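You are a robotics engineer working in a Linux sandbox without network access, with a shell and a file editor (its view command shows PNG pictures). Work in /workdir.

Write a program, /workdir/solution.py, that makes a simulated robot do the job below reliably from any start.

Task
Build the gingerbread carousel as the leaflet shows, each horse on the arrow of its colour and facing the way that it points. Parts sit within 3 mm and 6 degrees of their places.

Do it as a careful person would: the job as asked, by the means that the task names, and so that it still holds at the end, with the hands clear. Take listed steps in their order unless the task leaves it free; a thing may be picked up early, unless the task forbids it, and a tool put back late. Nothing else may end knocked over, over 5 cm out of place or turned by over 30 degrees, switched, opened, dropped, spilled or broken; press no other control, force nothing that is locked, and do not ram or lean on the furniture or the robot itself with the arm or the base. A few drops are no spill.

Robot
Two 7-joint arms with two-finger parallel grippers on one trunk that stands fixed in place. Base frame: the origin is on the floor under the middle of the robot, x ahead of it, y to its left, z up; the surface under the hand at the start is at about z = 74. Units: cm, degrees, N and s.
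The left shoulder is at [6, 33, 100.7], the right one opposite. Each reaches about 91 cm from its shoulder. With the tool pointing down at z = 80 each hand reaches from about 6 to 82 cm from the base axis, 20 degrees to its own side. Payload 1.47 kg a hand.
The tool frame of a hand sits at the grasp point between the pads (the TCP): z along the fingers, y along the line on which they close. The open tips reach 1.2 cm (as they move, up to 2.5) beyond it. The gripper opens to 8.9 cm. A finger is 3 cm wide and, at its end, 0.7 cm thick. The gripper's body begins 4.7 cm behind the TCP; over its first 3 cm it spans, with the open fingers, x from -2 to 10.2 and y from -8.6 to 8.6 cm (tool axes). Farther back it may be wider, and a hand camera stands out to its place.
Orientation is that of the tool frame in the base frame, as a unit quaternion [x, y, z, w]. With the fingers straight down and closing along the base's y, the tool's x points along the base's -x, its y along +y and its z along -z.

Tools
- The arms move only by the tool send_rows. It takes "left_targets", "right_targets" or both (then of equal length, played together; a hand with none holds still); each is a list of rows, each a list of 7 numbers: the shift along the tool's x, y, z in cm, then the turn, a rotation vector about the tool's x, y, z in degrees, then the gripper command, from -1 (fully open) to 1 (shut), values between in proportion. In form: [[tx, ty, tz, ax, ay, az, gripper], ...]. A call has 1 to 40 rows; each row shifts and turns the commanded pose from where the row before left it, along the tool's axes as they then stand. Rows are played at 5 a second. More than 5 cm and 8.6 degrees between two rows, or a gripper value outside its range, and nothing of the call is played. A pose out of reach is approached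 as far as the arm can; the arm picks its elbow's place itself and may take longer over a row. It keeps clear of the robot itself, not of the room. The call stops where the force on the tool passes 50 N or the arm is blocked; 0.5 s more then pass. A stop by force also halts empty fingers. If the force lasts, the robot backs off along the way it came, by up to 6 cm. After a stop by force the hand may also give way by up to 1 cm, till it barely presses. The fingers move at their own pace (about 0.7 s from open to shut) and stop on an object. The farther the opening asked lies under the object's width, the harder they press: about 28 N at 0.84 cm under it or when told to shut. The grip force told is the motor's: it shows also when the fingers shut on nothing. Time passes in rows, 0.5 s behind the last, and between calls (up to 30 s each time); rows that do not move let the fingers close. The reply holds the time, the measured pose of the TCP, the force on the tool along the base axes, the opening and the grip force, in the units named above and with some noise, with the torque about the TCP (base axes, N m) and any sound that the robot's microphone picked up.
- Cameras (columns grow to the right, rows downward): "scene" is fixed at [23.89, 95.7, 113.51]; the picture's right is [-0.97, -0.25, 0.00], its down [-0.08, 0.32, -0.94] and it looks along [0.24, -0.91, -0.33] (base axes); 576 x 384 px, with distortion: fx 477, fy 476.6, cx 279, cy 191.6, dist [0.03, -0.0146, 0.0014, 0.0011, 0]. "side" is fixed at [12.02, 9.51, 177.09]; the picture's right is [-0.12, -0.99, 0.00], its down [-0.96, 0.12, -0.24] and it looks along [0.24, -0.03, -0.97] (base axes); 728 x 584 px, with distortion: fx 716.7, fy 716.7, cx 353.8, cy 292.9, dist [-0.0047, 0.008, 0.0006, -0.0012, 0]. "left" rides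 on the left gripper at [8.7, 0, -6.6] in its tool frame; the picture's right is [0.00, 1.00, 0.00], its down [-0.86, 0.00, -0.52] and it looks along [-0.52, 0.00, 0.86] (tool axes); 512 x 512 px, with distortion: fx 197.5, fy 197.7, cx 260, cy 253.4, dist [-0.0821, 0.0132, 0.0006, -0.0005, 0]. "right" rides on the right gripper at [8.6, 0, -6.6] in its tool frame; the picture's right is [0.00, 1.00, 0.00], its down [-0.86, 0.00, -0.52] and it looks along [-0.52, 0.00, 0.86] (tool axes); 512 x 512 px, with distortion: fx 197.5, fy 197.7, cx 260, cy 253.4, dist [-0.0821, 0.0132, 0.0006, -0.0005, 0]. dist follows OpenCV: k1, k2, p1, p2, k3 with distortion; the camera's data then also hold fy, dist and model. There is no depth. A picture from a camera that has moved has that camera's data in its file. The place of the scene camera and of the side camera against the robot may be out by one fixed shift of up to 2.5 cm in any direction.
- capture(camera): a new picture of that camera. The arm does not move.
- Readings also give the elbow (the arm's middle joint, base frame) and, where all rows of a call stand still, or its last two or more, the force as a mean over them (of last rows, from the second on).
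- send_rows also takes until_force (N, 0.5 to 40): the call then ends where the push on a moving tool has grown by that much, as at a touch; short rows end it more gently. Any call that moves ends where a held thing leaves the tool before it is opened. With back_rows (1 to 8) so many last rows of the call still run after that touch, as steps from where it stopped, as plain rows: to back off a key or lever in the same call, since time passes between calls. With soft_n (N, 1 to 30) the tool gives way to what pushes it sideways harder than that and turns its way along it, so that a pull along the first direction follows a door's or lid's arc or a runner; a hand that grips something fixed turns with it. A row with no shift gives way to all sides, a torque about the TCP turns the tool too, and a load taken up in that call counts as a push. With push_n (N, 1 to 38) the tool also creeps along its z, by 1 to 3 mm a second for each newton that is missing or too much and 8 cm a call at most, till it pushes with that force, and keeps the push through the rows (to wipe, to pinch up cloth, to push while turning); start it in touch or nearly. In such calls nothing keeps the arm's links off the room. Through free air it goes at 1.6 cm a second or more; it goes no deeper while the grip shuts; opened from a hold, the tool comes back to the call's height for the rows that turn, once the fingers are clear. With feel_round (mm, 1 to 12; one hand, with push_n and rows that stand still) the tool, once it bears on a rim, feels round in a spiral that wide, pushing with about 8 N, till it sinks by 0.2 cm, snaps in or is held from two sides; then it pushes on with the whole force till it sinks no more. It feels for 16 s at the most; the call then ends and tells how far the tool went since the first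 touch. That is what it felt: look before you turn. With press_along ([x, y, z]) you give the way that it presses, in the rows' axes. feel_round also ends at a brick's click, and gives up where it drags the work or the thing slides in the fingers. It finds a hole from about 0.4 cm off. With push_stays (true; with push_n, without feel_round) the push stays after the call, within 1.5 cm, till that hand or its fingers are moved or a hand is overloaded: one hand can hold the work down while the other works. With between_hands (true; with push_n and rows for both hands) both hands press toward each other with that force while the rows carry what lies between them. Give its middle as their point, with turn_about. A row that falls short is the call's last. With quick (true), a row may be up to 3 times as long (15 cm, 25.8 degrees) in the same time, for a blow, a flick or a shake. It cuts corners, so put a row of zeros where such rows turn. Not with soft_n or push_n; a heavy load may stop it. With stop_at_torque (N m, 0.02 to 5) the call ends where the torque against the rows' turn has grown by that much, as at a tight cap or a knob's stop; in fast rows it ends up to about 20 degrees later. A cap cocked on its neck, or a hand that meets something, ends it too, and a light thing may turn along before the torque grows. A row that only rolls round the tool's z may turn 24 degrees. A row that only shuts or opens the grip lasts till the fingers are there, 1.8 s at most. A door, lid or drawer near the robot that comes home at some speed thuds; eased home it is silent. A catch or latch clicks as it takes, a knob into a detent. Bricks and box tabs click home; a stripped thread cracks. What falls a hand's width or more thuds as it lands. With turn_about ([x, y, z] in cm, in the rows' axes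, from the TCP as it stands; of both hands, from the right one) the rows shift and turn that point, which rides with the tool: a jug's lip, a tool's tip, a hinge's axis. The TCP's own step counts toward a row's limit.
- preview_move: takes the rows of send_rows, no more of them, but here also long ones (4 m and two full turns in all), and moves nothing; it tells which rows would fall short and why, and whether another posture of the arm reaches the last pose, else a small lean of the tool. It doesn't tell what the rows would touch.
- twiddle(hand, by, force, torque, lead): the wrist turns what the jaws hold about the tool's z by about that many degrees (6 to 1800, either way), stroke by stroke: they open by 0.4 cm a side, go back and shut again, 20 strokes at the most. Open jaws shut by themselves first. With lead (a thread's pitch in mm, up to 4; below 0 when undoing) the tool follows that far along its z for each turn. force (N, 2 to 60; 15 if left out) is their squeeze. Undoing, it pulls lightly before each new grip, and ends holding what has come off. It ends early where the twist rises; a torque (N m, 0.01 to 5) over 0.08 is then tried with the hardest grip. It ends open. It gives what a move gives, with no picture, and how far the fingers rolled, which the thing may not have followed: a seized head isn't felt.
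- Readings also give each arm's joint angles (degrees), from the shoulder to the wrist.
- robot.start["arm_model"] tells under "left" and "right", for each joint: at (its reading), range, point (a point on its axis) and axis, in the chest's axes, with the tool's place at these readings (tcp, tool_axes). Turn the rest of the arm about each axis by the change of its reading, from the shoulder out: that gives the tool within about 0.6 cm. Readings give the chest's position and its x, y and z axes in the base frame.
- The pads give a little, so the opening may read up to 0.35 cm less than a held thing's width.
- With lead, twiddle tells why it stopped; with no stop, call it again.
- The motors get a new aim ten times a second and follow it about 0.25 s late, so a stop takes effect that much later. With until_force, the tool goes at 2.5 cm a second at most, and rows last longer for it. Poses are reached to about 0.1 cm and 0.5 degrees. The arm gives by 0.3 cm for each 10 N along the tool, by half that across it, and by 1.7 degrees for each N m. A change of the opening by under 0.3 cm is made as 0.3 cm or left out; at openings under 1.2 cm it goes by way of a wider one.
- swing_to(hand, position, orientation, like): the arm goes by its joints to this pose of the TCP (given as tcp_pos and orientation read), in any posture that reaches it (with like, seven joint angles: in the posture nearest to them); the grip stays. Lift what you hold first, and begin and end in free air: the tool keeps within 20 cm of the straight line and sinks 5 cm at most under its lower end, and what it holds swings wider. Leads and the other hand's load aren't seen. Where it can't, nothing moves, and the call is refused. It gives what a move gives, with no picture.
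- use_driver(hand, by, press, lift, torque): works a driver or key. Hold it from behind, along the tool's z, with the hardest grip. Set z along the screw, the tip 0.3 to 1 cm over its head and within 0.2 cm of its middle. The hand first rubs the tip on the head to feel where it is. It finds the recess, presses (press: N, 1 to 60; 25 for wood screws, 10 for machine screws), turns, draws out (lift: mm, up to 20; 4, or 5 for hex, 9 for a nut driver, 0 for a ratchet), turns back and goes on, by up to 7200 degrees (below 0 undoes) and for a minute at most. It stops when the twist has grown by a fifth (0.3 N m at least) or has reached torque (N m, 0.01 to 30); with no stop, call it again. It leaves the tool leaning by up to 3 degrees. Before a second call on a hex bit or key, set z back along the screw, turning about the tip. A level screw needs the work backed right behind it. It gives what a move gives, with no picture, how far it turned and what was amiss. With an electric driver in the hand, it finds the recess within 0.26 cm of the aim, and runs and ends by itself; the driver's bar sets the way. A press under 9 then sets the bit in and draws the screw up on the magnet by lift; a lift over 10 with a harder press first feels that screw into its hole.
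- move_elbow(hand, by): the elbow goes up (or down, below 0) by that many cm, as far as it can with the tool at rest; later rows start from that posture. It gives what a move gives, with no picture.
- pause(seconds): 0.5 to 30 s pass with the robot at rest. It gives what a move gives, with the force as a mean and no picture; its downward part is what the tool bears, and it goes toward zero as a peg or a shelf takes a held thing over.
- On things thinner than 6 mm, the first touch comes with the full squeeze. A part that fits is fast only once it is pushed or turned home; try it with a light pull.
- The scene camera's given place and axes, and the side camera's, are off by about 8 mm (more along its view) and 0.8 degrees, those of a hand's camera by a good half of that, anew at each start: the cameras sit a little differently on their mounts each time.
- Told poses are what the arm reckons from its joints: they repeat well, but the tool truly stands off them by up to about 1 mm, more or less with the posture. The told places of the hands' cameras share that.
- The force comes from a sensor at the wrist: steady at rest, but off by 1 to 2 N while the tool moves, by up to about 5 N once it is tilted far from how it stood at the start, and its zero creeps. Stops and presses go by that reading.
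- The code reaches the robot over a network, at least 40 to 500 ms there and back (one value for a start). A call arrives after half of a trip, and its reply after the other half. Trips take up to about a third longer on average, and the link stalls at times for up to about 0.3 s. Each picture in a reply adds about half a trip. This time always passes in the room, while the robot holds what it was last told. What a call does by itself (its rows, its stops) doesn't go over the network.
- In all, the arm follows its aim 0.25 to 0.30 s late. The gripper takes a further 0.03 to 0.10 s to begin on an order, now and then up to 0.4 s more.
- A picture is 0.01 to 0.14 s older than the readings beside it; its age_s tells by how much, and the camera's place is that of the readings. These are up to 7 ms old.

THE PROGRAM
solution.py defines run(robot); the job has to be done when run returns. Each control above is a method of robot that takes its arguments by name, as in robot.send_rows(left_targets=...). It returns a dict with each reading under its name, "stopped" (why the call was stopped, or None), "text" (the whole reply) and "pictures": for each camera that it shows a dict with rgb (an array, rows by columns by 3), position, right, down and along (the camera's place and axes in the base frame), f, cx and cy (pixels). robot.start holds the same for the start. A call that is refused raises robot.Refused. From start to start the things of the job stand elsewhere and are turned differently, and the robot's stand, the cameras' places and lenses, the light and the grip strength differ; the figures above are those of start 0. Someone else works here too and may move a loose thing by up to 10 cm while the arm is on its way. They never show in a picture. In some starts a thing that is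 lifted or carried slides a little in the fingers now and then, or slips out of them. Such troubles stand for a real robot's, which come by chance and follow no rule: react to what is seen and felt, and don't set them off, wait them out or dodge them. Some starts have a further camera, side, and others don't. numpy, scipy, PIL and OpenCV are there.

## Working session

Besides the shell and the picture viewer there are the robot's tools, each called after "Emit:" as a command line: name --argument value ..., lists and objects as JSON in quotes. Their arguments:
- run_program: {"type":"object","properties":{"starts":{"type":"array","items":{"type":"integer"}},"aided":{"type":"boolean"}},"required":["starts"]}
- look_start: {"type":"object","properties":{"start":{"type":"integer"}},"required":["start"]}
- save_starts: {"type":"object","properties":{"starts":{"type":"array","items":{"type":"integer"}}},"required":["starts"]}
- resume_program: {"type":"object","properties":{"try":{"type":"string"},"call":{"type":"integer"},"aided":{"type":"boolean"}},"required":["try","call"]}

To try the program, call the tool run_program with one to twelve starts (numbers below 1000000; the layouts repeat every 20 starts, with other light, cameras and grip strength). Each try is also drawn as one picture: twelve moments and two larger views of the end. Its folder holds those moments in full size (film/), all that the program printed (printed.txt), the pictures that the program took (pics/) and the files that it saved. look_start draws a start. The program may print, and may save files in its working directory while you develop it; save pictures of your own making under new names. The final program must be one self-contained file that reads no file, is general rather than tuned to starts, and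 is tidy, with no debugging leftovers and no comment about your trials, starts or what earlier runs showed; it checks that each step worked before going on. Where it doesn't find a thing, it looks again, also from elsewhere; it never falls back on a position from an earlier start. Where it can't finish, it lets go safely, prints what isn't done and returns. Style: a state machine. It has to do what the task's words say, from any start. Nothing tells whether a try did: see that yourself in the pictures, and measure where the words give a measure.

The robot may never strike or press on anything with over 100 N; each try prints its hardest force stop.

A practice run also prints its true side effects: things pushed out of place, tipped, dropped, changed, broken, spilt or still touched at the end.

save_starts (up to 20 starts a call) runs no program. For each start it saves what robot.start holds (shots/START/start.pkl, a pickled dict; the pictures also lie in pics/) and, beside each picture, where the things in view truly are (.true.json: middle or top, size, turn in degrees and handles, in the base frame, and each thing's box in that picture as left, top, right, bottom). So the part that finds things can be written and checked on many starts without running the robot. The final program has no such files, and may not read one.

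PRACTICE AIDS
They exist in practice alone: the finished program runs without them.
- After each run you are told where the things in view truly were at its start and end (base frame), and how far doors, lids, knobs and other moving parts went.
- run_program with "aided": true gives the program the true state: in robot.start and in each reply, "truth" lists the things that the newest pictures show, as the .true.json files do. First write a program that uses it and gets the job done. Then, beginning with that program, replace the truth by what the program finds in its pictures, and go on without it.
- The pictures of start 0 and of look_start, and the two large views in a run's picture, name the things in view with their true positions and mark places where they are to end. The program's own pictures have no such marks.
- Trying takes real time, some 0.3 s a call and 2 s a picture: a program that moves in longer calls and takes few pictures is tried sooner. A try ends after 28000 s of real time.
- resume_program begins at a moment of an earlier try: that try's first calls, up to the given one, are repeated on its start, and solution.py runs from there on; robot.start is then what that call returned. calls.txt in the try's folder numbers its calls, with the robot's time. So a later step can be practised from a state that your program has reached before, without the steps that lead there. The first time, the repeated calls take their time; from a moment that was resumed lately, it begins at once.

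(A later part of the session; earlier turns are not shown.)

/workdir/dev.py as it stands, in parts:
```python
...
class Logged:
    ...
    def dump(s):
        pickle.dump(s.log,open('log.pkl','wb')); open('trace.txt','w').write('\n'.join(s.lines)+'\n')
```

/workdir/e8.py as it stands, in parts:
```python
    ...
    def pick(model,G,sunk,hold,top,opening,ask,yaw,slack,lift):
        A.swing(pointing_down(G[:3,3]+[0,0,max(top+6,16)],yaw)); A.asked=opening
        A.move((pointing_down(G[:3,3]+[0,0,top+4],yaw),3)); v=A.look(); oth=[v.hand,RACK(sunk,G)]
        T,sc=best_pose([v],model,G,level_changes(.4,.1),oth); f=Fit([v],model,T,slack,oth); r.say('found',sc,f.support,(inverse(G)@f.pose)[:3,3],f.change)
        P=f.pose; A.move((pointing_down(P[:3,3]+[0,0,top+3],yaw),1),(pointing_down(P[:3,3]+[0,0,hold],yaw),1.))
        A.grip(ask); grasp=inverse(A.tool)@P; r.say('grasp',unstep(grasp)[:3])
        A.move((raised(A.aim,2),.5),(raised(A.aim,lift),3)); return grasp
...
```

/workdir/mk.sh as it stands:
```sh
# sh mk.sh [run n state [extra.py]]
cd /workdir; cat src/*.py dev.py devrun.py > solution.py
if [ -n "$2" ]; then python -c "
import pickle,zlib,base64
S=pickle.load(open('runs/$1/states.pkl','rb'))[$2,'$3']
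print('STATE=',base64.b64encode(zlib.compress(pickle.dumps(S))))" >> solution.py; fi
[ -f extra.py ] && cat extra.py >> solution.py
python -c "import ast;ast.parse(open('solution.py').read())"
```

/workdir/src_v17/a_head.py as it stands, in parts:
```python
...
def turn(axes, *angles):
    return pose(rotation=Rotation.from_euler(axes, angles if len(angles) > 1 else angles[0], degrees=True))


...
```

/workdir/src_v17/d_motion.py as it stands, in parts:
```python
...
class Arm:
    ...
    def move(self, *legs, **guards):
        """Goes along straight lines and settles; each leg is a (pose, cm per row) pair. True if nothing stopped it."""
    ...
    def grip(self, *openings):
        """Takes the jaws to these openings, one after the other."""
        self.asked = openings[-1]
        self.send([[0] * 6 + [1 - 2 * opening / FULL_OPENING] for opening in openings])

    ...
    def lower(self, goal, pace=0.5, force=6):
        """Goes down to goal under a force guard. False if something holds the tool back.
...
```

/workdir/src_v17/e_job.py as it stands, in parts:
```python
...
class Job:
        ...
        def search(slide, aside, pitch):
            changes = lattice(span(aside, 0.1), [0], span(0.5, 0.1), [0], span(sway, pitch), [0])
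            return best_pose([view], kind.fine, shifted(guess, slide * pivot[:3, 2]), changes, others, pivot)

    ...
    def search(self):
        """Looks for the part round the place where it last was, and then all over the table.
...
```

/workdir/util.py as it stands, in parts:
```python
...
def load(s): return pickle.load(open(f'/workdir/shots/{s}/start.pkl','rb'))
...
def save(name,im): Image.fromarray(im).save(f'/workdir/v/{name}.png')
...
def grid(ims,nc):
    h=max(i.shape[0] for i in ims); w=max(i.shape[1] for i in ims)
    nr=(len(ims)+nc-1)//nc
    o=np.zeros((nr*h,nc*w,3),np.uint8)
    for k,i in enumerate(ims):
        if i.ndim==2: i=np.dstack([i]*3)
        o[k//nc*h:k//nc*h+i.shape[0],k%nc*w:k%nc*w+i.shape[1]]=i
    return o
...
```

```bash
cd /workdir; awk '$1>=302&&$1<=316' runs/049_start131/calls.txt | tr '\n' ';'; echo; awk '$1>=340&&$1<=356' runs/049_start131/calls.txt | tr '\n' ';'; echo; awk '$1>=286&&$1<=294' runs/049_start138/calls.txt | tr '\n' ';'; echo; cat runs/042_start*/printed.txt | sort | uniq -c; for r in 036_start69 047_start108; do grep -n -B12 '== line_up stick -> lost' runs/$r/trace.txt | grep '#' | cut -c1-220 | sed 's/  */ /g'; done
python - <<'E'
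from util import *
ims=[np.array(Image.open(f).convert('RGB')) for f in ('runs/049_start131/pics/343_left.png','runs/049_start131/pics/356_left.png','runs/049_start138/pics/329_left.png','runs/049_start138/pics/335_left.png')]
save('a',grid([i[::2,::2] for i in ims],4))
E
```

```text
302 624.9 s capture;303 629.6 s send_rows;304 630.6 s send_rows;305 632.0 s send_rows;306 633.4 s send_rows;307 634.8 s send_rows;308 636.2 s send_rows;309 637.6 s send_rows;310 639.0 s send_rows;311 640.4 s send_rows;312 641.8 s send_rows;313 644.5 s send_rows;314 644.5 s capture;315 653.0 s send_rows;316 654.4 s send_rows;
340 770.8 s capture;341 777.3 s send_rows;342 778.3 s send_rows;343 779.7 s send_rows;344 781.1 s send_rows;345 782.5 s send_rows;346 783.9 s send_rows;347 785.3 s send_rows;348 786.7 s send_rows;349 788.0 s send_rows;350 789.5 s send_rows;351 795.5 s send_rows;352 796.5 s send_rows;353 796.5 s capture;354 802.5 s send_rows;355 806.3 s send_rows;356 807.3 s send_rows;
286 647.2 s capture;287 652.5 s send_rows;288 653.6 s send_rows;289 655.7 s send_rows;290 658.0 s send_rows;291 660.1 s send_rows;292 660.3 s capture;293 669.3 s send_rows;294 670.6 s send_rows;
      1 Not done: roof, gumdrop, gumdrop, gumdrop, gumdrop, gumdrop, cone, star
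      1 Stopped: the roof lies where it cannot be picked up
     11 The carousel is built.
      1 The roof has left the fingers.
      1 The stick has left the fingers.
365-#217 t499.6 [take stick] send_rows right 12 {'until_force': 4} [30.47, -29.11, 86.83] e(0.05 -0.06 0.06) F[-0.3, -0.1, -0.4] o2.2 g0.0 
366-#218 t500.8 [take stick] send_rows right 1 [30.46, -29.11, 86.83] e(0.04 -0.06 0.06) F[-0.3, 0.1, -0.4] o1.01 g0.1 
367-#219 t502.7 [take stick] send_rows right 2 [30.46, -29.11, 86.83] e(0.04 -0.06 0.06) F[-0.2, -0.1, -0.4] o0.95 g16.8 
369-#220 t506.8 [carry stick] send_rows right 29 [38.97, -15.36, 96.45] e(-10.65 -17.19 0.06) F[-0.5, -0.2, -0.5] o0.76 g0.1 stopped in row 17 (right hand): the held thing left the tool; the commanded ['heard: thud']
411-#245 t512.1 [take stick] send_rows right 12 {'until_force': 4} [31.5, -32.53, 86.87] e(0.03 -0.04 -0.03) F[-0.2, -0.4, 0.7] o2.18 g0.0 
412-#246 t513.2 [take stick] send_rows right 1 [31.5, -32.55, 86.87] e(0.03 -0.06 -0.03) F[-0.2, -0.2, 0.6] o0.95 g0.0 
413-#247 t514.6 [take stick] send_rows right 2 [31.5, -32.55, 86.87] e(0.03 -0.06 -0.03) F[-0.2, -0.2, 0.6] o0.95 g4.4 
415-#248 t519.4 [carry stick] send_rows right 25 [36.06, -7.63, 96.45] e(-0.96 -5.89 -0.03) F[-0.2, -0.3, 0.6] o0.75 g0.1 stopped in row 22 (right hand): the held thing left the tool; the commanded ['heard: thud']
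```

View /workdir/v/a.png

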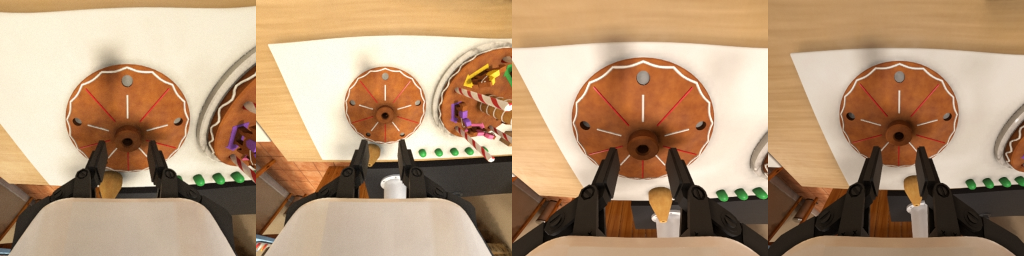

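```bash
cd /workdir; python - <<'E'
import glob,json,re,numpy as np
r='042_start92'
C=[l.split() for l in open(f'runs/{r}/calls.txt') if l[0].isdigit()]
P=sorted(glob.glob(f'runs/{r}/pics/*.json')); caps=[c for c in C if c[-1]=='capture']; P=P[len(P)-len(caps):]
pos={c[0]:json.load(open(p))['position'] for c,p in zip(caps,P)}
print('; '.join(f"{c[0]} {c[1]} {pos.get(c[0],c[-1][:4])}" for c in C if 275<int(c[0])<310))
for f in sorted(glob.glob('runs/0[34]*_start*/trace.txt')):
    t=open(f).read().split('\n')
    for i,l in enumerate(t):
        if l.startswith('== take roof -> carry'):
            g0=float(re.search(r'grasp \[(.*?)\]',l).group(1).split()[2]); f0=re.search(r' g([\d.]+)',t[i-1][t[i-1].find('F['):]).group(1)
            nx=next((x for x in t[i:] if x.startswith('== line_up roof') and 'grasp' in x),None)
            fs=[float(re.search(r' g([\d.]+)',x[x.find('F['):]).group(1)) for x in t[i:i+40] if x.startswith('#') and re.search(r'\[(carry|line_up) roof',x)]
            if nx and fs:
                g1=float(re.search(r'grasp \[(.*?)\]',nx).group(1).split()[2])
                if abs(g1-g0)>.1 or float(f0)<2.7: print(f.split('/')[1],f0,fs[:4],round(g1-g0,2))
E
```

```text
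276 530.4 send; 277 531.8 send; 278 534.4 send; 279 534.4 [52.59, 38.03, 96.65]; 280 540.6 send; 281 542.0 send; 282 543.2 send; 283 546.2 swin; 284 546.3 [40.58, 29.93, 102.47]; 285 549.5 swin; 286 549.6 [52.5, 38.98, 102.45]; 287 552.9 swin; 288 552.9 [38.69, 44.81, 102.52]; 289 577.1 swin; 290 579.3 send; 291 579.4 [40.48, 29.85, 90.36]; 292 581.2 send; 293 584.4 swin; 294 586.6 send; 295 586.6 [52.46, 38.91, 90.34]; 296 588.5 send; 297 591.7 swin; 298 593.9 send; 299 593.9 [38.64, 44.74, 90.34]; 300 625.8 send; 301 629.6 swin
032_start31 4.0 [2.7, 2.8, 2.2] 0.58
032_start36 3.5 [3.0, 3.1, 3.2] 0.49
032_start38 2.4 [3.4, 3.4, 3.3] -0.03
032_start40 1.9 [2.5, 1.8, 2.8] -0.08
034_start63 21.7 [2.3, 2.1, 1.1, 2.0] 0.17
036_start77 1.7 [1.9, 2.1, 2.3] -0.06
037_start78 3.8 [0.0, 0.0] 0.71
037_start83 2.5 [1.1, 1.7, 1.8] -0.02
037_start86 1.9 [1.7, 2.0, 1.3] -0.06
044_start100 2.8 [0.1, 0.0] -0.22
044_start106 2.9 [0.2, 0.1] -0.13
044_start107 3.0 [0.1, 0.1] -0.75
047_start110 2.1 [1.6, 1.5, 2.5] 0.04
048_start116 3.5 [3.3, 2.8, 2.6] 0.96
```

```bash
cd /workdir; awk '$1>=262&&$1<=280' runs/042_start92/calls.txt | tr '\n' ';'; echo; grep -B14 -A3 '== line_up roof' runs/048_start116/trace.txt | grep -v ' fit' | cut -c1-200 | sed 's/  */ /g' | head -20
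```

```text
262 505.2 s send_rows;263 508.8 s send_rows;264 508.9 s capture;265 513.5 s send_rows;266 514.5 s send_rows;267 516.3 s send_rows;268 516.3 s capture;269 518.6 s send_rows;270 520.3 s swing_to;271 521.7 s swing_to;272 521.8 s capture;273 525.2 s send_rows;274 525.2 s capture;275 529.4 s send_rows;276 530.4 s send_rows;277 531.8 s send_rows;278 534.4 s send_rows;279 534.4 s capture;280 540.6 s send_rows;
== approach roof -> take n 284 cpu 2.0 
#285 t559.5 [take roof] send_rows left 7 {'until_force': 4} [42.84, 36.08, 78.63] e(0.01 0.02 -0.07) F[-0.7, -0.1, -0.7] o5.44 g0.1 
#286 t560.5 [take roof] send_rows left 1 [42.84, 36.08, 78.63] e(0.01 0.02 -0.07) F[-0.6, -0.1, -0.5] o4.04 g0.2 
#287 t562.8 [take roof] send_rows left 2 [42.88, 36.05, 78.71] e(0.05 -0.01 0.01) F[-0.8, -0.2, -1.4] o3.92 g3.5 stopped in row 2 (left hand): the held thing left the tool; the commanded p 
== take roof -> carry n 287 cpu 0.0 grasp [-0.06 -0.011 3.314] tilt 0.4
#288 t568.4 [carry roof] send_rows left 25 [38.67, 17.35, 97.14] e(-0.12 0.01 -0.05) F[-0.9, 0.1, -2.0] o3.92 g3.3 
#289 t569.4 [carry roof] send_rows left 2 {'until_force': 3} [38.67, 17.37, 97.14] e(-0.12 0.03 -0.05) F[-0.7, -0.1, -2.0] o3.92 g2.8 
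== carry roof -> line_up n 289 cpu 0.0 
#291 t573.4 [line_up roof] send_rows left 10 [42.57, 5.99, 97.17] e(-0.09 -0.10 -0.02) F[-0.4, -0.1, -1.9] o3.92 g2.6 
== line_up roof -> enter n 291 cpu 1.4 grasp [0.016 0.068 4.278] tilt 0.4
#292 t576.6 [enter roof] send_rows left 13 {'until_force': 2.5} [42.6, 6.09, 93.04] e(-0.06 -0.00 -0.12) m(-0.05 0.01 0.38) F[-1.0, -0.3, -2.0] o3.92 g3.0 
#293 t577.5 [enter roof] send_rows left 2 {'until_force': 2.5} [42.68, 6.12, 92.96] e(-0.04 0.04 -0.12) m(0.02 0.04 0.30) F[-1.0, -0.1, -1.9] o3.92 g2.6 
#294 t580.9 [enter roof] send_rows left 14 {'until_force': 2.5} [42.66, 6.07, 92.06] e(-0.06 -0.01 -0.12) m(-0.00 -0.01 -0.60) F[-0.8, -0.1, -2.0] o3.92 g2.7 
```

```bash
cd /workdir; grep -n '== calibrate' runs/048_start125/trace.txt | cut -c1-70; cat > extra_pinch.py <<'E'
ANCHOR=0.01; ROUNDS=150; KIND='cone'; TURN=7.3
def hook(job,r):
    part=next(p for p in job.parts if p.kind.name==KIND); job.parts.remove(part); job.parts.insert(0,part)
    def pinch(arm,jaws,seq):
        width=jaws.widest
        arm.grip(width+0.02); seq.append((arm.asked,arm.opening,arm.squeeze))
        for attempt in range(12):
            if jaws.force*(1 if attempt<8 else .6)<=arm.squeeze<jaws.most: return True
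            if arm.squeeze>.6: width=max(width,arm.opening-.03)
            else: width=max(jaws.narrowest,min(width,arm.opening+ANCHOR))
            try: arm.grip(width+.5,width-jaws.under)
            finally: seq.append((arm.asked,arm.opening,arm.squeeze))
        return False
    def take():
        arm=job.arm; arm.lower(job.pick,.5,4); S=[]; rng=np.random.default_rng(int(TURN*10))
        try:
            for k in range(ROUNDS):
                seq=[]; S.append(seq); pinch(arm,job.jaws,seq); arm.grip(job.jaws.clear)
                arm.move((job.pick@turn('z',rng.uniform(-18,18)),1))
        except Mishap as e: print('BROKE in round',len(S))
        pickle.dump(S,open('pinches.pkl','wb'))
        for seq in S[-3:]: print(' '.join('%.3f>%.2f/%.1f'%x for x in seq))
    job.take=take
E
cp extra_pinch.py extra.py; sh mk.sh 048_start125 46 choose; rm extra.py
```

```text
66:== calibrate_cameras -> choose n 46 cpu 29.1 [('yellow horse', ([2.
```

Emit:
resume_program --try "048_start125" --call 46

```text
start 125: the program crashed; ended at 89 s after 0 calls; force stops 0; side effects: none; picture: runs/050_start125/film.png
truly, at the start (base frame, cm): gingerbread base middle [48.5, 10.4, 76.9], turned -91.0 degrees; pink gingerbread horse middle [51.1, -22.8, 79.0], turned 179.0 degrees; blue gingerbread horse middle [51.3, -7.2, 79.0], turned -1.0 degrees; green gingerbread horse middle [51.1, -28.0, 79.0], turned -1.0 degrees; yellow gingerbread horse middle [51.2, -12.4, 79.0], turned 179.0 degrees; purple gingerbread horse middle [51.2, -17.6, 79.0], turned -1.0 degrees; wafer column middle [34.1, 27.0, 80.8], turned -91.0 degrees; candy stick middle [36.8, -11.1, 82.6], turned -91.0 degrees; gumdrop middle [31.9, 20.9, 76.5], turned -91.0 degrees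; candy stick middle [36.7, -15.7, 82.6], turned -91.0 degrees; gumdrop middle [31.8, 15.7, 76.5], turned -91.0 degrees; candy stick middle [36.7, -20.3, 82.6], turned -91.0 degrees; gumdrop middle [31.8, 10.5, 76.5], turned -91.0 degrees; candy stick middle [36.6, -24.9, 82.6], turned -91.0 degrees; gumdrop middle [31.7, 5.3, 76.5], turned -91.0 degrees; candy stick middle [36.6, -29.5, 82.6], turned -91.0 degrees
truly, at the end (base frame, cm): gingerbread base middle [48.5, 10.4, 76.9], turned -91.0 degrees; pink gingerbread horse middle [51.1, -22.8, 79.0], turned 179.0 degrees; blue gingerbread horse middle [51.3, -7.2, 79.0], turned -1.0 degrees; green gingerbread horse middle [51.1, -28.0, 79.0], turned -1.0 degrees; yellow gingerbread horse middle [51.2, -12.4, 79.0], turned 179.0 degrees; purple gingerbread horse middle [51.2, -17.6, 79.0], turned -1.0 degrees; wafer column middle [34.1, 27.0, 80.8], turned -91.0 degrees; candy stick middle [36.8, -11.1, 82.6], turned -91.0 degrees; gumdrop middle [31.9, 20.9, 76.5], turned -91.0 degrees; candy stick middle [36.7, -15.7, 82.6], turned -91.0 degrees; gumdrop middle [31.8, 15.7, 76.5], turned -91.0 degrees; candy stick middle [36.7, -20.3, 82.6], turned -91.0 degrees; gumdrop middle [31.8, 10.5, 76.5], turned -91.0 degrees; candy stick middle [36.6, -24.9, 82.6], turned -91.0 degrees; gumdrop middle [31.7, 5.3, 76.5], turned -91.0 degrees; candy stick middle [36.6, -29.5, 82.6], turned -91.0 degrees
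real 0 s
Traceback (most recent call last):
  File "solution.py", line 1857, in run
    if job.arm is not None: S=snapshot(job); S.update(state=name,n=r.n); S=pickle.loads(pickle.dumps(S)); states[r.n,name]=S
                                                                                        ~~~~~~~~~~~~^^^
AttributeError: Can't get local object 'hook.<locals>.take'
```

```bash
cd /workdir && cp final_candidate_2.py solution.py && cat src/*.py | cmp - solution.py && echo same && wc solution.py && ls && cat extra_pinch.py && cat mk.sh
```

```text
same
 1789 11630 92894 solution.py
a.py
a.txt
b.py
b.txt
ba0.py
ba1.py
cal0.pkl
cal1.pkl
cal8.pkl
dev.py
devrun.py
devx.py
e1.py
e2.py
e3.py
e4.py
e5.py
e6.py
e7.py
e8.py
e9.py
ed.py
ends.py
extra_last.py
extra_pinch.py
extra_stop.py
final_candidate_1.py
final_candidate_2.py
hook_drop.py
hook_drop_seed3.py
lib.py
mk.sh
o0.txt
o1.txt
off.py
others.pkl
overviews.pkl
pics
rc.sh
runs
shape.py
shots
sm.sh
solution.py
src
src_v10
src_v11
src_v12
src_v13
src_v14
src_v15
src_v16
src_v17
src_v6
src_v7
src_v8
src_v9
start0
sticks.pkl
t.py
t2.py
t3.py
tr.sh
util.py
v
x1.py
x2.py
x3.py
x4.py
x5.py
x6.py
xlib.py
ANCHOR=0.01; ROUNDS=150; KIND='cone'; TURN=7.3
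def hook(job,r):
    part=next(p for p in job.parts if p.kind.name==KIND); job.parts.remove(part); job.parts.insert(0,part)
    def pinch(arm,jaws,seq):
        width=jaws.widest
        arm.grip(width+0.02); seq.append((arm.asked,arm.opening,arm.squeeze))
        for attempt in range(12):
            if jaws.force*(1 if attempt<8 else .6)<=arm.squeeze<jaws.most: return True
            if arm.squeeze>.6: width=max(width,arm.opening-.03)
            else: width=max(jaws.narrowest,min(width,arm.opening+ANCHOR))
            try: arm.grip(width+.5,width-jaws.under)
            finally: seq.append((arm.asked,arm.opening,arm.squeeze))
        return False
    def take():
        arm=job.arm; arm.lower(job.pick,.5,4); S=[]; rng=np.random.default_rng(int(TURN*10))
        try:
            for k in range(ROUNDS):
                seq=[]; S.append(seq); pinch(arm,job.jaws,seq); arm.grip(job.jaws.clear)
                arm.move((job.pick@turn('z',rng.uniform(-18,18)),1))
        except Mishap as e: print('BROKE in round',len(S))
        pickle.dump(S,open('pinches.pkl','wb'))
        for seq in S[-3:]: print(' '.join('%.3f>%.2f/%.1f'%x for x in seq))
    job.take=take
# sh mk.sh [run n state [extra.py]]
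cd /workdir; cat src/*.py dev.py devrun.py > solution.py
if [ -n "$2" ]; then python -c "
import pickle,zlib,base64
S=pickle.load(open('runs/$1/states.pkl','rb'))[$2,'$3']
print('STATE=',base64.b64encode(zlib.compress(pickle.dumps(S))))" >> solution.py; fi
[ -f extra.py ] && cat extra.py >> solution.py
python -c "import ast;ast.parse(open('solution.py').read())"
```

```bash
cd /workdir && cat src/d_motion.py
```

```text
# ------------------------------------------------------------------------------------ motion

FULL_OPENING = 8.9
CAMERA = np.array([8.7, 0, -6.6])       # in the tool frame
PALM = -4.2                             # how far back along the tool's z a held part may reach
WRIST = 24.7                            # how far the wrist lies behind the TCP


# A grip: the opening on the way down, the thing's greatest and least width, how much less is asked, and the range of force.
Jaws = namedtuple('Jaws', 'clear widest narrowest under force most', defaults=[np.inf])


class Mishap(Exception):
    """The job can't be finished."""


def lowest_tip(tool, opening):
    """The height of the fingertips' lowest edge."""
    return apply(tool, box((-1.5, 1.5), [0], [finger_reach(opening)]))[:, 2].min()


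def corner_grip(place, yaw, lean, jaws):
    """The tool's pose with the fingertips as low as place and the pads beside it; if it leans, their lower corners."""
    tool = pointing_down((0, 0, 0), yaw, lean)
    pad = apply(tool, (np.clip(lean / 30, -1, 1), 0, finger_reach(jaws.widest) - 0.5))
    return shifted(tool, np.subtract(place, (*pad[:2], lowest_tip(tool, jaws.widest))))


def hand_clearance(tool, opening, points):
    """The least gap between points and the room that the hand sweeps as it comes down to this pose."""
    tip, half, leans = finger_reach(opening), opening / 2, tilt_of(tool) > 1
    blocks = [(-1.55, 1.55, half + 0.75, tip), (-1, 1, half + 1.5, tip - 0.8), (-1.4, 1.4, half + 3.3, tip - 4.2),
              (-1.4, 1.4, 5.8 + 0.32 * opening, tip - 5.3), (-3, 3.5, 5.9, -4.7), (-6, 6, 6, -7.3), (3, 10.6, 2.6, -5.8),
              (-9, 9, 9, -20)]
    points = points[np.linalg.norm(points[:, :2] - apply(tool, (0, 0, -12))[:2], axis=1) < (24 if leans else 13)]
    x, y, z = apply(inverse(tool), np.vstack([points - (0, 0, up) for up in range(0, 14 if leans else 1, 2)])).T
    return min(np.max([back - x, x - front, abs(y) - side, z - low], axis=0).min(initial=9) for back, front, side, low in blocks)


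def joint_chain(model, angles):
    """The elbow's place and the tool's pose, in the chest's frame, at these joint angles."""
    axes = unit(np.array(model['axis'], float))
    turns = Rotation.from_rotvec(axes * (np.asarray(angles) - model['at'])[:, None], degrees=True).as_matrix()
    R, shift, joints = np.eye(3), np.zeros(3), []
    for point, joint_turn in zip(np.array(model['point'], float), turns):
        joints.append(R @ point + shift)
        shift, R = shift + R @ (point - joint_turn @ point), R @ joint_turn
    return joints[3], R @ model['tcp'] + shift, R @ np.array(model['tool_axes']).T


class Arm:
    """One arm with its gripper and camera. readings is shared by both arms."""

    def __init__(self, robot, side, readings):
        self.robot, self.side, self.readings = robot, side, readings
        self.sign = 1 if side == 'left' else -1
        self.model = robot.start['arm_model'][side]
        self.chest = np.array(readings['chest position'], float)
        self.shoulder = pose(self.chest + self.model['point'][1])
        self.asked = FULL_OPENING
        self.forget()

    def forget(self):
        """Goes back to the told poses of the TCP and the camera."""
        self.mount, self.cast = np.eye(4), None
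        self.offset, self.eye_offset = np.zeros(3), np.zeros(3)     # what the told places of the TCP and the camera lack
        self.aim = self.tool

    @property
    def tool(self):
        return pose(self.readings[self.side + '_tcp_pos'] + self.offset, Rotation.from_quat(self.readings[self.side + '_orientation']))

    @property
    def opening(self):
        return self.readings[self.side + '_opening']

    @property
    def squeeze(self):
        return self.readings[self.side + '_grip_force']

    @property
    def force(self):
        return np.array(self.readings[self.side + '_force'])

    def heading(self, T):
        offset = T[:2, 3] - self.shoulder[:2, 3]
        return np.degrees(np.arctan2(offset[1], offset[0]))

    def note(self, reply):
        """Keeps a reply's readings. True if its move ran to the end."""
        self.readings.update(reply)
        if 'heard: crash' in reply['text']:
            raise Mishap('something broke')
        miss = unstep(inverse(self.aim) @ self.tool)
        if reply['stopped'] or np.linalg.norm(miss[:3]) > 0.6 or np.linalg.norm(miss[3:]) > 2.5:
            self.aim = self.tool
            return False
        return True

    def posture(self, goal):
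        """Joint angles for the pose, with the elbow up and no farther out than the shoulder."""
        heading = self.heading(goal)
        usual = np.array([-self.sign * heading, 0, 0, 115, 0, 65, -self.sign * np.clip(wrap(heading - yaw_of(goal)), -165, 165)])
        low, high = np.array(self.model['range'], float).T + [[3], [-3]]
        low[0], high[0] = -85, 85

        def errors(angles):
            elbow, place, axes = joint_chain(self.model, angles)
            twist = Rotation.from_matrix(goal[:3, :3].T @ axes).as_rotvec()
            outward = max(0, self.sign * (elbow[1] - self.model['point'][1][1]) + 3) if self.side == 'right' else 0
            return np.r_[place + self.chest - goal[:3, 3], 30 * twist, 0.002 * (angles - usual)[[0, 2]], 0.15 * outward]

        return least_squares(errors, np.clip(usual, low + 1, high - 1), bounds=(low, high)).x

    def reaches(self, goal):
        """Whether the joints have a posture for the pose, also somewhat higher up."""
        for T in (goal, raised(goal, 12)):
            _, place, axes = joint_chain(self.model, self.posture(T))
            if np.linalg.norm(place + self.chest - T[:3, 3]) > 0.3 or abs(axes - T[:3, :3]).max() > 0.02:
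                return False
        return True

    def within_reach(self, T):
        """T, or the nearest place at its height that the wrist reaches."""
        *way, up = apply(T, (0, 0, -WRIST)) - self.shoulder[:3, 3]
        reach, farthest = np.hypot(*way), 7.6 + np.sqrt(max(63 ** 2 - up ** 2, 0))
        return shifted(T, np.array([*way, 0]) * (np.clip(reach, 22, farthest) / reach - 1))

    def level_way(self, start, goal, pace):
        """Legs from start to goal on which the wrist turns the way that keeps it within its range."""
        first, last = (self.heading(T) + wrap(yaw_of(T) - self.heading(T)) for T in (start, goal))
        middle = pointing_down((start[:3, 3] + goal[:3, 3]) / 2, (first + last) / 2, (pitch_of(start) + pitch_of(goal)) / 2)
        return [(middle, pace), (goal, pace)]

    def swing(self, goal):
        """Goes through free air, by the joints if the robot finds a way."""
        try:
            reply = self.robot.swing_to(hand=self.side, position=(goal[:3, 3] - self.offset).tolist(), like=self.posture(goal).tolist(),
                                        orientation=Rotation.from_matrix(goal[:3, :3]).as_quat().tolist())
        except self.robot.Refused:
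            return self.move(*self.level_way(self.aim, goal, 3))
        self.aim = goal
        return self.note(reply)

    def move(self, *legs, **guards):
        """Goes along straight lines and settles; each leg is a (pose, cm per row) pair. True if nothing stopped it."""
        rows, jaws = [], 1 - 2 * self.asked / FULL_OPENING
        for goal, pace in legs:
            start = self.aim
            shift, twist = goal[:3, 3] - start[:3, 3], unstep(inverse(start) @ goal)[3:]
            count = int(np.ceil(max(np.linalg.norm(shift) / pace, np.linalg.norm(twist) / 8, 1)))
            for k in range(count):
                axes = (start @ step(np.r_[0, 0, 0, twist * k / count]))[:3, :3]
                rows.append([*(axes.T @ shift / count), *(twist / count), jaws])
            self.aim = goal
        return self.send(rows + [[0] * 6 + [jaws]], **guards)

    def send(self, rows, **guards):
        for first in range(0, len(rows), 40):
            reply = self.robot.send_rows(**{self.side + '_targets': np.array(rows[first:first + 40]).tolist()}, **guards)
            if reply['stopped']:
                break
        return self.note(reply)

    def grip(self, *openings):
        """Takes the jaws to these openings, one after the other."""
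        self.asked = openings[-1]
        self.send([[0] * 6 + [1 - 2 * opening / FULL_OPENING] for opening in openings])

    def pinch(self, jaws):
        """Shuts lightly on a brittle thing. False if nothing is there.

        The jaws press hard once they are asked for a millimetre less than a rigid thing's width. Short
        of that their force varies from one shutting to the next, so they try till it is right.
        """
        width = jaws.widest
        self.grip(width + 0.02)
        for attempt in range(12):
            if jaws.force * (1 if attempt < 8 else 0.6) <= self.squeeze < jaws.most:
                return True
            if self.squeeze > 0.6:
                width = max(width, self.opening - 0.03)
            else:
                width = max(jaws.narrowest, min(width, self.opening + 0.01))
            self.grip(width + 0.5, width - jaws.under)
        return False

    def look(self):
        view = View(self.robot.capture(camera=self.side)['pictures'][self.side], self.mount, self.eye_offset, self.cast)
        view.tool, view.open_rows = self.tool, 0.6 * len(view.rgb)
        view.others = [(hand_model(self.opening), view.tool)]
        return view

    def adopt(self, views, mount, shift):
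        """Takes on a calibration, and makes the told places of the TCP agree with those of the camera."""
        terms = np.vstack([np.c_[view.tool[:3, :3], np.eye(3)] for view in views] + [np.c_[np.zeros((3, 3)), 0.3 * np.eye(3)]])
        gaps = np.concatenate([view.told[:3, 3] - view.tool[:3, 3] for view in views] + [np.zeros(3)])
        self.mount, self.cast = mount, np.median([view.cast for view in views], axis=0)
        self.eye_offset, self.offset = shift, shift + np.linalg.lstsq(terms, gaps, rcond=None)[0][3:]
        self.aim = shifted(self.aim, self.offset)

    def lower(self, goal, pace=0.5, force=6):
        """Goes down to goal under a force guard. False if something holds the tool back.

        The guard may also trip in free air, so one stop that leaves no load behind doesn't count.
        """
        unloaded, height = self.force[2], np.inf
        while True:
            arrived = self.move((goal, pace), until_force=force)
            if self.force[2] - unloaded > 0.7 * force:
                return False
            if arrived or self.tool[2, 3] < goal[2, 3] + 0.12:
                return True
            if height - self.tool[2, 3] < 0.15:
                return False
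            height = self.tool[2, 3]
```

```bash
cd /workdir && sed -i 's/    job.take=take/    def take_(self): return take()\n    take_.__name__="take"; Job.take=take_/' extra_pinch.py && cat devrun.py | head -70 && grep -n "Jaws(" src/*.py && grep -n "def take" -A32 src/e_job.py
```

```text
import traceback, base64, zlib
def snapshot(job):
    d={k:v for k,v in job.__dict__.items() if k not in('robot','arms','arm','parked','parts','part','base_model','cur','views','racks','jaws')}
    arms=[{k:v for k,v in a.__dict__.items() if k not in('robot','readings')} for a in job.arms]
    parts=[{k:v for k,v in p.__dict__.items() if k!='kind'} for p in job.parts]
    return dict(d=d,racks=[(k.name,p) for k,p in job.racks],edge=job.part is not None and job.jaws is not None and next((n for n in('edge_jaws',) if job.jaws is getattr(job.part.kind,n)),None),arms=arms,parts=parts,arm=job.arms.index(job.arm),parked=[job.arms.index(a) for a in job.parked],part=job.parts.index(job.part) if job.part else None,
                colours=[p.kind.name.split()[0] for p in sorted((p for p in job.parts if 'horse' in p.kind.name),key=lambda p:np.arctan2(p.seat[1,3],p.seat[0,3])%(2*np.pi))],readings={k:v for k,v in job.arms[0].readings.items() if k not in('pictures',)})
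def restore(r,S):
    r.start={**S['readings'],**r.start}
    if 'cone' in S['colours']: S['colours']=list(ARROW_COLOURS)
    job=Job(r); job.__dict__.update({k:v for k,v in S['d'].items() if not hasattr(Job,k)}); job.base_model=base_model(S['colours']); job.parts=list_parts(S['colours'])
    for a,x in zip(job.arms,S['arms']): a.__dict__.update(x)
    match=[min(range(len(S['parts'])),key=lambda i:np.linalg.norm(S['parts'][i]['seat'][:3,3]-p.seat[:3,3])) for p in job.parts]
    if S['part'] is not None: S['part']=match.index(S['part'])
    for p,x in zip(job.parts,[S['parts'][i] for i in match]): p.__dict__.update({k:v for k,v in x.items() if k!='seat' or x['placed']})
    kinds={p.kind.name:p.kind for p in job.parts}
    if 'racks' in S: job.racks=[(kinds[k],p) for k,p in S['racks']]
    else: job.board=job.base; job.racks=[(p.kind,p.pose[:3,3]) for p in job.parts if p.kind.racked and p.pose is not None]
    if S['part'] is not None: k=job.parts[S['part']].kind; job.jaws=getattr(k,S['edge']) if isinstance(S.get('edge'),str) else k.jaws
    job.arm=job.arms[S['arm']]; job.parked={job.arms[i] for i in S['parked']}; job.part=None if S['part'] is None else job.parts[S['part']]
    return job
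def run(robot):
    r=Logged(robot)
    if 'STATE' in globals():
        S=pickle.loads(zlib.decompress(base64.b64decode(STATE))); job=restore(r,S); state=getattr(job,S['state']); r.n=S['n']
    else: job=Job(r); state=job.find_base
    r.job=job
    if 'hook' in globals(): hook(job,r); state=getattr(job,state.__name__)
    init=Fit.__init__
    names={id(m):n for n,k in KINDS.items() for m in(k.model,k.fine)}
    def fit(s,views,model,guess,slack,*a,**k):
        init(s,views,model,guess,slack,*a,**k); name=names.get(id(model),'base' if len(model)==22 else 'horse')
        if s.support>.35 or not r.tag.startswith(('calib','search')):
            rel=s.pose if job.base is None else inverse(job.base)@s.pose
            r.say('fit',name,f'sup {s.support:.2f} n {s.count}',s.change,'rel',rel[:3,3],f'yaw {yaw_of(rel):.1f} tilt {tilt_of(rel):.1f}')
        if r.log: r.log[-1].setdefault('fits',[]).append(dict(name=name,pose=s.pose,guess=guess,sup=s.support,uv=s.contours[-1].view.project(apply(s.pose,s.contours[-1].points)),w=s.contours[-1].weight,e=s.contours[-1].errors(s.pose)))
    Fit.__init__=fit
    states={}
    try:
        while state:
            name=state.__name__; r.tag=name+(' '+job.part.kind.name if job.part else ''); t=time.process_time(); n0=len(r.log); S=None
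            if job.arm is not None: S=snapshot(job); S.update(state=name,n=r.n); S=pickle.loads(pickle.dumps(S)); states[r.n,name]=S
            try: nxt=state()
            except (Mishap,r.Refused) as e:
                print('Stopped:',e); r.say('MISHAP',e); nxt=job.give_up if name not in('give_up','finish') else None
            extra=''
            if name in('enter','sink') and job.grasp is not None: extra=f'miss {job.miss()}'
            if name in('take','line_up','enter') and job.grasp is not None: extra+=f' grasp {unstep(job.grasp@turn("x",180))[:3]} tilt {tilt_of(job.grasp):.1f}'
            if name=='plan_righting' and job.put is not None: extra=f'{job.arm.side} pick {job.pick[:3,3]} y{yaw_of(job.pick):.0f} p{pitch_of(job.pick):.0f} put {job.put[:3,3]} y{yaw_of(job.put):.0f} p{pitch_of(job.put):.0f} {job.lean}'
            if name in('inspect','set_down') and job.part.pose is not None: extra=f'mid {apply(job.part.pose,(0,0,job.part.kind.height/2))} axis {job.part.pose[:3,2]} y {job.part.pose[:3,1]}'
            if name=='choose' and nxt==job.approach: extra=f'{job.part.kind.name} {job.arm.side} {job.pick_yaw:.0f} {job.place_yaw:.0f} lean {job.lean}'
            if name in('calibrate_cameras','search'): extra=str([(p.kind.name,None if p.pose is None else ((inverse(job.base)@p.pose)[:2,3].round(1).tolist(),round(yaw_of(p.pose)))) for p in job.parts if not p.placed])+str([(unstep(a.mount),a.offset,a.eye_offset) for a in job.arms])+str(job.base[:3,3])
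            r.lines.append(f'== {r.tag} -> {nxt and nxt.__name__} n {r.n} cpu {time.process_time()-t:.1f} {extra}')
            for p in r.log[n0:]: p['ctx']=dict(mounts={a.side:(a.mount,a.eye_offset,a.cast,a.offset) for a in job.arms},base=job.base,grasp=job.grasp,before=S)
            state=nxt
            if 'STOP' in globals() and STOP(job,r,state): break
    except BaseException:
        r.lines.append(traceback.format_exc()); raise
    finally:
        r.dump(); pickle.dump(states,open('states.pkl','wb')); print('real',round(time.time()-r.t0),'s')
src/e_job.py:51:                5.6, Jaws(2.0, 0.9, 0.9, 0.085, 2), 1.5,
src/e_job.py:52:                waits=-2.4, racked=1.2, symmetry=360, waists=[4.1], edge_jaws=Jaws(6.5, 5.2, 4.6, 0.085, 2), slant=12)
src/e_job.py:57:         8.8, Jaws(5.0, 3.6, 3.5, 0.085, 2), 1.8, plain=PLAIN_COLUMN, waists=[5.2], girth=1.8, rights=10),
src/e_job.py:59:         10.0, Jaws(2.2, 1.0, 1.0, 0.215, 3), 0.5,
src/e_job.py:63:         3.3, Jaws(5.4, 4.02, 3.95, 0.18, 2.8, 8), 7.8,
src/e_job.py:67:         2.75, Jaws(3.5, 2.24, 2.08, 0.085, 1.6), 0.55, host='stick', sinks=1.2, floor=0.1, sway=0, girth=1.1, rights=35),
src/e_job.py:69:         2.5, Jaws(6.5, 5.22, 4.95, 0.085, 2), 2.05, host='roof', floor=0.15, sway=18, waists=[1.2], girth=2.3, rights=35),
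src/e_job.py:71:         5.5, Jaws(2.0, 0.8, 0.8, 0.085, 2), 0.26, host='cone', waits=-1.6, racked=1.7, symmetry=180, sway=0,
src/e_job.py:72:         waists=[4.1], rights=None, edge_jaws=Jaws(4.6, 3.3, 2.7, 0.085, 2)))}
551:    def take(self):
552-        return self.carry if self.close_on_part() else self.choose
553-
554-    def holds(self):
555-        return self.arm.squeeze > 0.6
556-
557-    def over_seat(self, height):
558-        """The tool's pose that holds the part at this height over the mouth of its seat."""
559-        tool = pointing_down((0, 0, 0), self.place_yaw, self.lean)
560-        mouth = raised(self.base @ self.part.seat, self.part.kind.sinks + height)
561-        return shifted(tool, (mouth - tool @ self.grasp)[:3, 3])
562-
563-    def carry(self):
564-        """Lifts the part and takes it to where the camera sees its seat, with room under it for a slide in the fingers."""
565-        arm, kind = self.arm, self.part.kind
566-        start, goal = arm.aim, self.over_seat(2.5)
567-        if kind.name == 'roof':
568-            goal = raised(goal @ pose((-12, 0, 0)), 3)
569-        points, way = self.obstacles(), goal[:2, 3] - start[:2, 3]
570-        along = np.clip((points[:, :2] - start[:2, 3]) @ way / (way @ way + 0.01), 0, 1)
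571-        aside = np.linalg.norm(points[:, :2] - start[:2, 3] - along[:, None] * way, axis=1)
572-        axis = (arm.tool @ self.grasp)[:3, 2]
573-        hangs = max(kind.hold + 1.5, kind.height + 2 if kind.racked else 0) + kind.radius * np.hypot(*axis[:2])
574-        height = max(points[aside < kind.radius + 3.5, 2].max(initial=0) + hangs, goal[2, 3], start[2, 3] + kind.racked + 2,
575-                     points[aside < 13, 2].max(initial=0) - 1 + min(abs(self.lean), 30) / 8)
576-        drawn = shifted(start, (axis if axis[2] > 0.55 else np.array([0, 0, 1])) * (kind.sinks + 0.4))
577-        first, last = at_height(drawn, height), at_height(goal, height)
578-        arm.move((drawn, 0.5), (first, 2), *arm.level_way(first, last, 2))
579-        if self.holds() and apart(arm.aim, goal) > 4:
580-            self.count_miss(3, f'the {kind.name} could not be carried to its seat')
581-            return self.carry
582-        if self.holds():
583-            arm.lower(goal, 0.5, 3)
```

```bash
cd /workdir && cp extra_pinch.py extra.py && sh mk.sh 048_start125 46 choose; rm extra.py; tail -25 solution.py | cut -c1-160
```

```text
STATE= b'eJzVW3tcFNe9Z2UBRVREkiIaXeOjaGBheQgoOAMYB10lCgYfgLjAwK7A7rqP4iNapRqlTjXGSVU0aWI0amqIr9z4SmY08ZVHjdJYb6ONSpVqNBCNRtNE7pmZ85tdFhY2Xrif2/nDGX7v8z2/Ob+zZ34
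ANCHOR=0.01; ROUNDS=150; KIND='cone'; TURN=7.3
def hook(job,r):
    part=next(p for p in job.parts if p.kind.name==KIND); job.parts.remove(part); job.parts.insert(0,part)
    def pinch(arm,jaws,seq):
        width=jaws.widest
        arm.grip(width+0.02); seq.append((arm.asked,arm.opening,arm.squeeze))
        for attempt in range(12):
            if jaws.force*(1 if attempt<8 else .6)<=arm.squeeze<jaws.most: return True
            if arm.squeeze>.6: width=max(width,arm.opening-.03)
            else: width=max(jaws.narrowest,min(width,arm.opening+ANCHOR))
            try: arm.grip(width+.5,width-jaws.under)
            finally: seq.append((arm.asked,arm.opening,arm.squeeze))
        return False
    def take():
        arm=job.arm; arm.lower(job.pick,.5,4); S=[]; rng=np.random.default_rng(int(TURN*10))
        try:
            for k in range(ROUNDS):
                seq=[]; S.append(seq); pinch(arm,job.jaws,seq); arm.grip(job.jaws.clear)
                arm.move((job.pick@turn('z',rng.uniform(-18,18)),1))
        except Mishap as e: print('BROKE in round',len(S))
        pickle.dump(S,open('pinches.pkl','wb'))
        for seq in S[-3:]: print(' '.join('%.3f>%.2f/%.1f'%x for x in seq))
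    def take_(self): return take()
    take_.__name__="take"; Job.take=take_
```

Emit:
resume_program --try "048_start125" --call 46

```text
start 125: the program ran to its end; ended at 1297 s after 955 calls; force stops 0; side effects: none; picture: runs/051_start125/film.png
truly, at the start (base frame, cm): gingerbread base middle [48.5, 10.4, 76.9], turned -91.0 degrees; pink gingerbread horse middle [51.1, -22.8, 79.0], turned 179.0 degrees; blue gingerbread horse middle [51.3, -7.2, 79.0], turned -1.0 degrees; green gingerbread horse middle [51.1, -28.0, 79.0], turned -1.0 degrees; yellow gingerbread horse middle [51.2, -12.4, 79.0], turned 179.0 degrees; purple gingerbread horse middle [51.2, -17.6, 79.0], turned -1.0 degrees; wafer column middle [34.1, 27.0, 80.8], turned -91.0 degrees; candy stick middle [36.8, -11.1, 82.6], turned -91.0 degrees; gumdrop middle [31.9, 20.9, 76.5], turned -91.0 degrees; candy stick middle [36.7, -15.7, 82.6], turned -91.0 degrees; gumdrop middle [31.8, 15.7, 76.5], turned -91.0 degrees; candy stick middle [36.7, -20.3, 82.6], turned -91.0 degrees; gumdrop middle [31.8, 10.5, 76.5], turned -91.0 degrees; candy stick middle [36.6, -24.9, 82.6], turned -91.0 degrees; gumdrop middle [31.7, 5.3, 76.5], turned -91.0 degrees; candy stick middle [36.6, -29.5, 82.6], turned -91.0 degrees
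truly, at the end (base frame, cm): gingerbread base middle [48.5, 10.4, 76.9], turned -91.0 degrees; pink gingerbread horse middle [51.1, -22.8, 79.0], turned 179.0 degrees; blue gingerbread horse middle [51.3, -7.2, 79.0], turned -1.0 degrees; green gingerbread horse middle [51.1, -28.0, 79.0], turned -1.0 degrees; yellow gingerbread horse middle [51.2, -12.4, 79.0], turned 179.0 degrees; purple gingerbread horse middle [51.2, -17.6, 79.0], turned -1.0 degrees; wafer column middle [34.1, 27.0, 80.8], turned -91.0 degrees; candy stick middle [36.8, -11.1, 82.6], turned -91.0 degrees; gumdrop middle [31.9, 20.9, 76.5], turned -91.0 degrees; candy stick middle [36.7, -15.7, 82.6], turned -91.0 degrees; gumdrop middle [31.8, 15.7, 76.5], turned -91.0 degrees; candy stick middle [36.7, -20.3, 82.6], turned -91.0 degrees; gumdrop middle [31.8, 10.5, 76.5], turned -91.0 degrees; candy stick middle [36.6, -24.9, 82.6], turned -91.0 degrees; gumdrop middle [31.7, 5.3, 76.5], turned -91.0 degrees; candy stick middle [36.6, -29.5, 82.6], turned -91.0 degrees
5.240>5.28/0.1 5.135>5.15/0.1 5.075>5.09/0.1 5.015>4.99/0.4 4.915>4.99/2.6
5.240>5.28/0.0 5.135>5.15/0.1 5.075>5.15/2.2
5.240>5.25/0.1 5.135>5.12/0.0 5.045>5.09/1.7 5.045>5.09/0.0 5.015>5.09/2.3
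real 1582 s
```

```bash
cd /workdir && cp final_candidate_2.py solution.py && python - <<'E'
import pickle,numpy as np
S=pickle.load(open('runs/051_start125/pinches.pkl','rb'))
print(len(S), np.bincount([len(s) for s in S]))
F=np.array([s[-1][2] for s in S]); print(np.sort(F))
for s in sorted(S,key=lambda s:-max(x[2] for x in s))[:14]: print(' '.join('%.3f>%.2f/%.1f'%x for x in s))
A=np.array([x for s in S for x in s]); d=A[:,1]-A[:,0]
free=A[:,2]<.5
print('free dev',d[free].mean(),d[free].std(),np.percentile(d[free],[0,1,5,50,95,99,100]))
for lo in np.arange(-.08,.2,.02):
    m=(d>=lo)&(d<lo+.02)
    if m.any(): print('%.2f'%lo,m.sum(),np.percentile(A[m,2],[0,25,50,75,100]))
E
```

```text
150 [ 0  0  5 41 37 43 17  5  2]
[2.  2.  2.  2.  2.  2.  2.  2.  2.  2.  2.  2.  2.  2.  2.1 2.1 2.1 2.1
 2.1 2.1 2.1 2.1 2.1 2.1 2.1 2.1 2.1 2.2 2.2 2.2 2.2 2.2 2.2 2.2 2.2 2.2
 2.2 2.2 2.2 2.2 2.2 2.2 2.2 2.2 2.2 2.2 2.2 2.3 2.3 2.3 2.3 2.3 2.3 2.3
 2.3 2.3 2.3 2.3 2.3 2.3 2.3 2.3 2.3 2.3 2.3 2.3 2.3 2.4 2.4 2.4 2.4 2.4
 2.4 2.4 2.4 2.4 2.4 2.4 2.4 2.4 2.4 2.4 2.4 2.4 2.4 2.4 2.4 2.4 2.4 2.4
 2.4 2.4 2.4 2.4 2.5 2.5 2.5 2.5 2.5 2.5 2.5 2.5 2.5 2.5 2.5 2.5 2.5 2.5
 2.5 2.5 2.6 2.6 2.6 2.6 2.6 2.6 2.6 2.6 2.6 2.6 2.6 2.6 2.6 2.6 2.6 2.7
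 2.7 2.7 2.7 2.7 2.7 2.7 2.7 2.7 2.7 2.7 2.8 2.8 2.8 2.8 2.8 2.8 2.8 3.1
 3.1 3.1 3.3 3.3 3.4 3.5]
5.240>5.20/0.1 5.125>5.12/0.1 5.045>4.99/0.1 4.915>4.99/1.7 4.915>4.99/3.5
5.240>5.28/0.0 5.135>5.15/0.0 5.075>5.09/0.2 5.015>4.99/1.2 5.015>4.99/0.0 4.915>4.99/1.6 4.915>4.99/3.4
5.240>5.25/0.2 5.135>5.15/0.7 5.135>5.15/0.2 5.075>5.15/1.9 5.075>5.15/3.3
5.240>5.25/0.1 5.135>5.15/0.1 5.075>5.04/0.1 4.965>4.99/0.8 4.965>4.99/0.2 4.915>4.99/1.8 4.915>4.99/3.3
5.240>5.25/0.0 5.135>5.15/0.0 5.075>5.09/0.7 5.075>5.09/0.5 5.015>5.09/1.9 5.015>5.09/0.0 5.015>5.09/3.1
5.240>5.20/0.2 5.125>5.20/1.5 5.125>5.20/3.1
5.240>5.20/0.1 5.125>5.20/1.5 5.125>5.20/3.1
5.240>5.25/0.2 5.135>5.15/0.1 5.075>5.04/0.0 4.965>5.04/1.7 4.965>5.04/2.8
5.240>5.25/0.0 5.135>5.15/0.3 5.075>5.15/2.8
5.240>5.28/0.1 5.135>5.15/0.0 5.075>5.12/0.6 5.045>5.12/2.8
5.240>5.20/0.0 5.125>5.12/0.2 5.045>5.09/1.1 5.045>5.09/0.2 5.015>5.09/2.8
5.240>5.20/0.1 5.125>5.15/0.6 5.075>5.15/2.8
5.240>5.25/0.1 5.135>5.12/0.1 5.045>5.04/0.0 4.965>5.04/1.7 4.965>5.04/2.8
5.240>5.20/0.1 5.125>5.12/0.5 5.045>5.12/1.9 5.045>5.12/2.8
free dev 0.006611111111111585 0.02855868984095911 [-0.055  -0.045  -0.04    0.01    0.045   0.0691  0.075 ]
-0.06 10 [0.  0.1 0.1 0.1 0.2]
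-0.04 66 [0.  0.  0.1 0.1 1.2]
-0.02 68 [0.    0.1   0.1   0.425 1.4  ]
0.00 157 [0.  0.  0.1 0.2 1.1]
0.02 50 [0.  0.2 0.8 1.4 2.3]
0.04 85 [0.  0.  0.1 0.5 2.3]
0.06 213 [0.  1.8 2.2 2.5 3.5]
```

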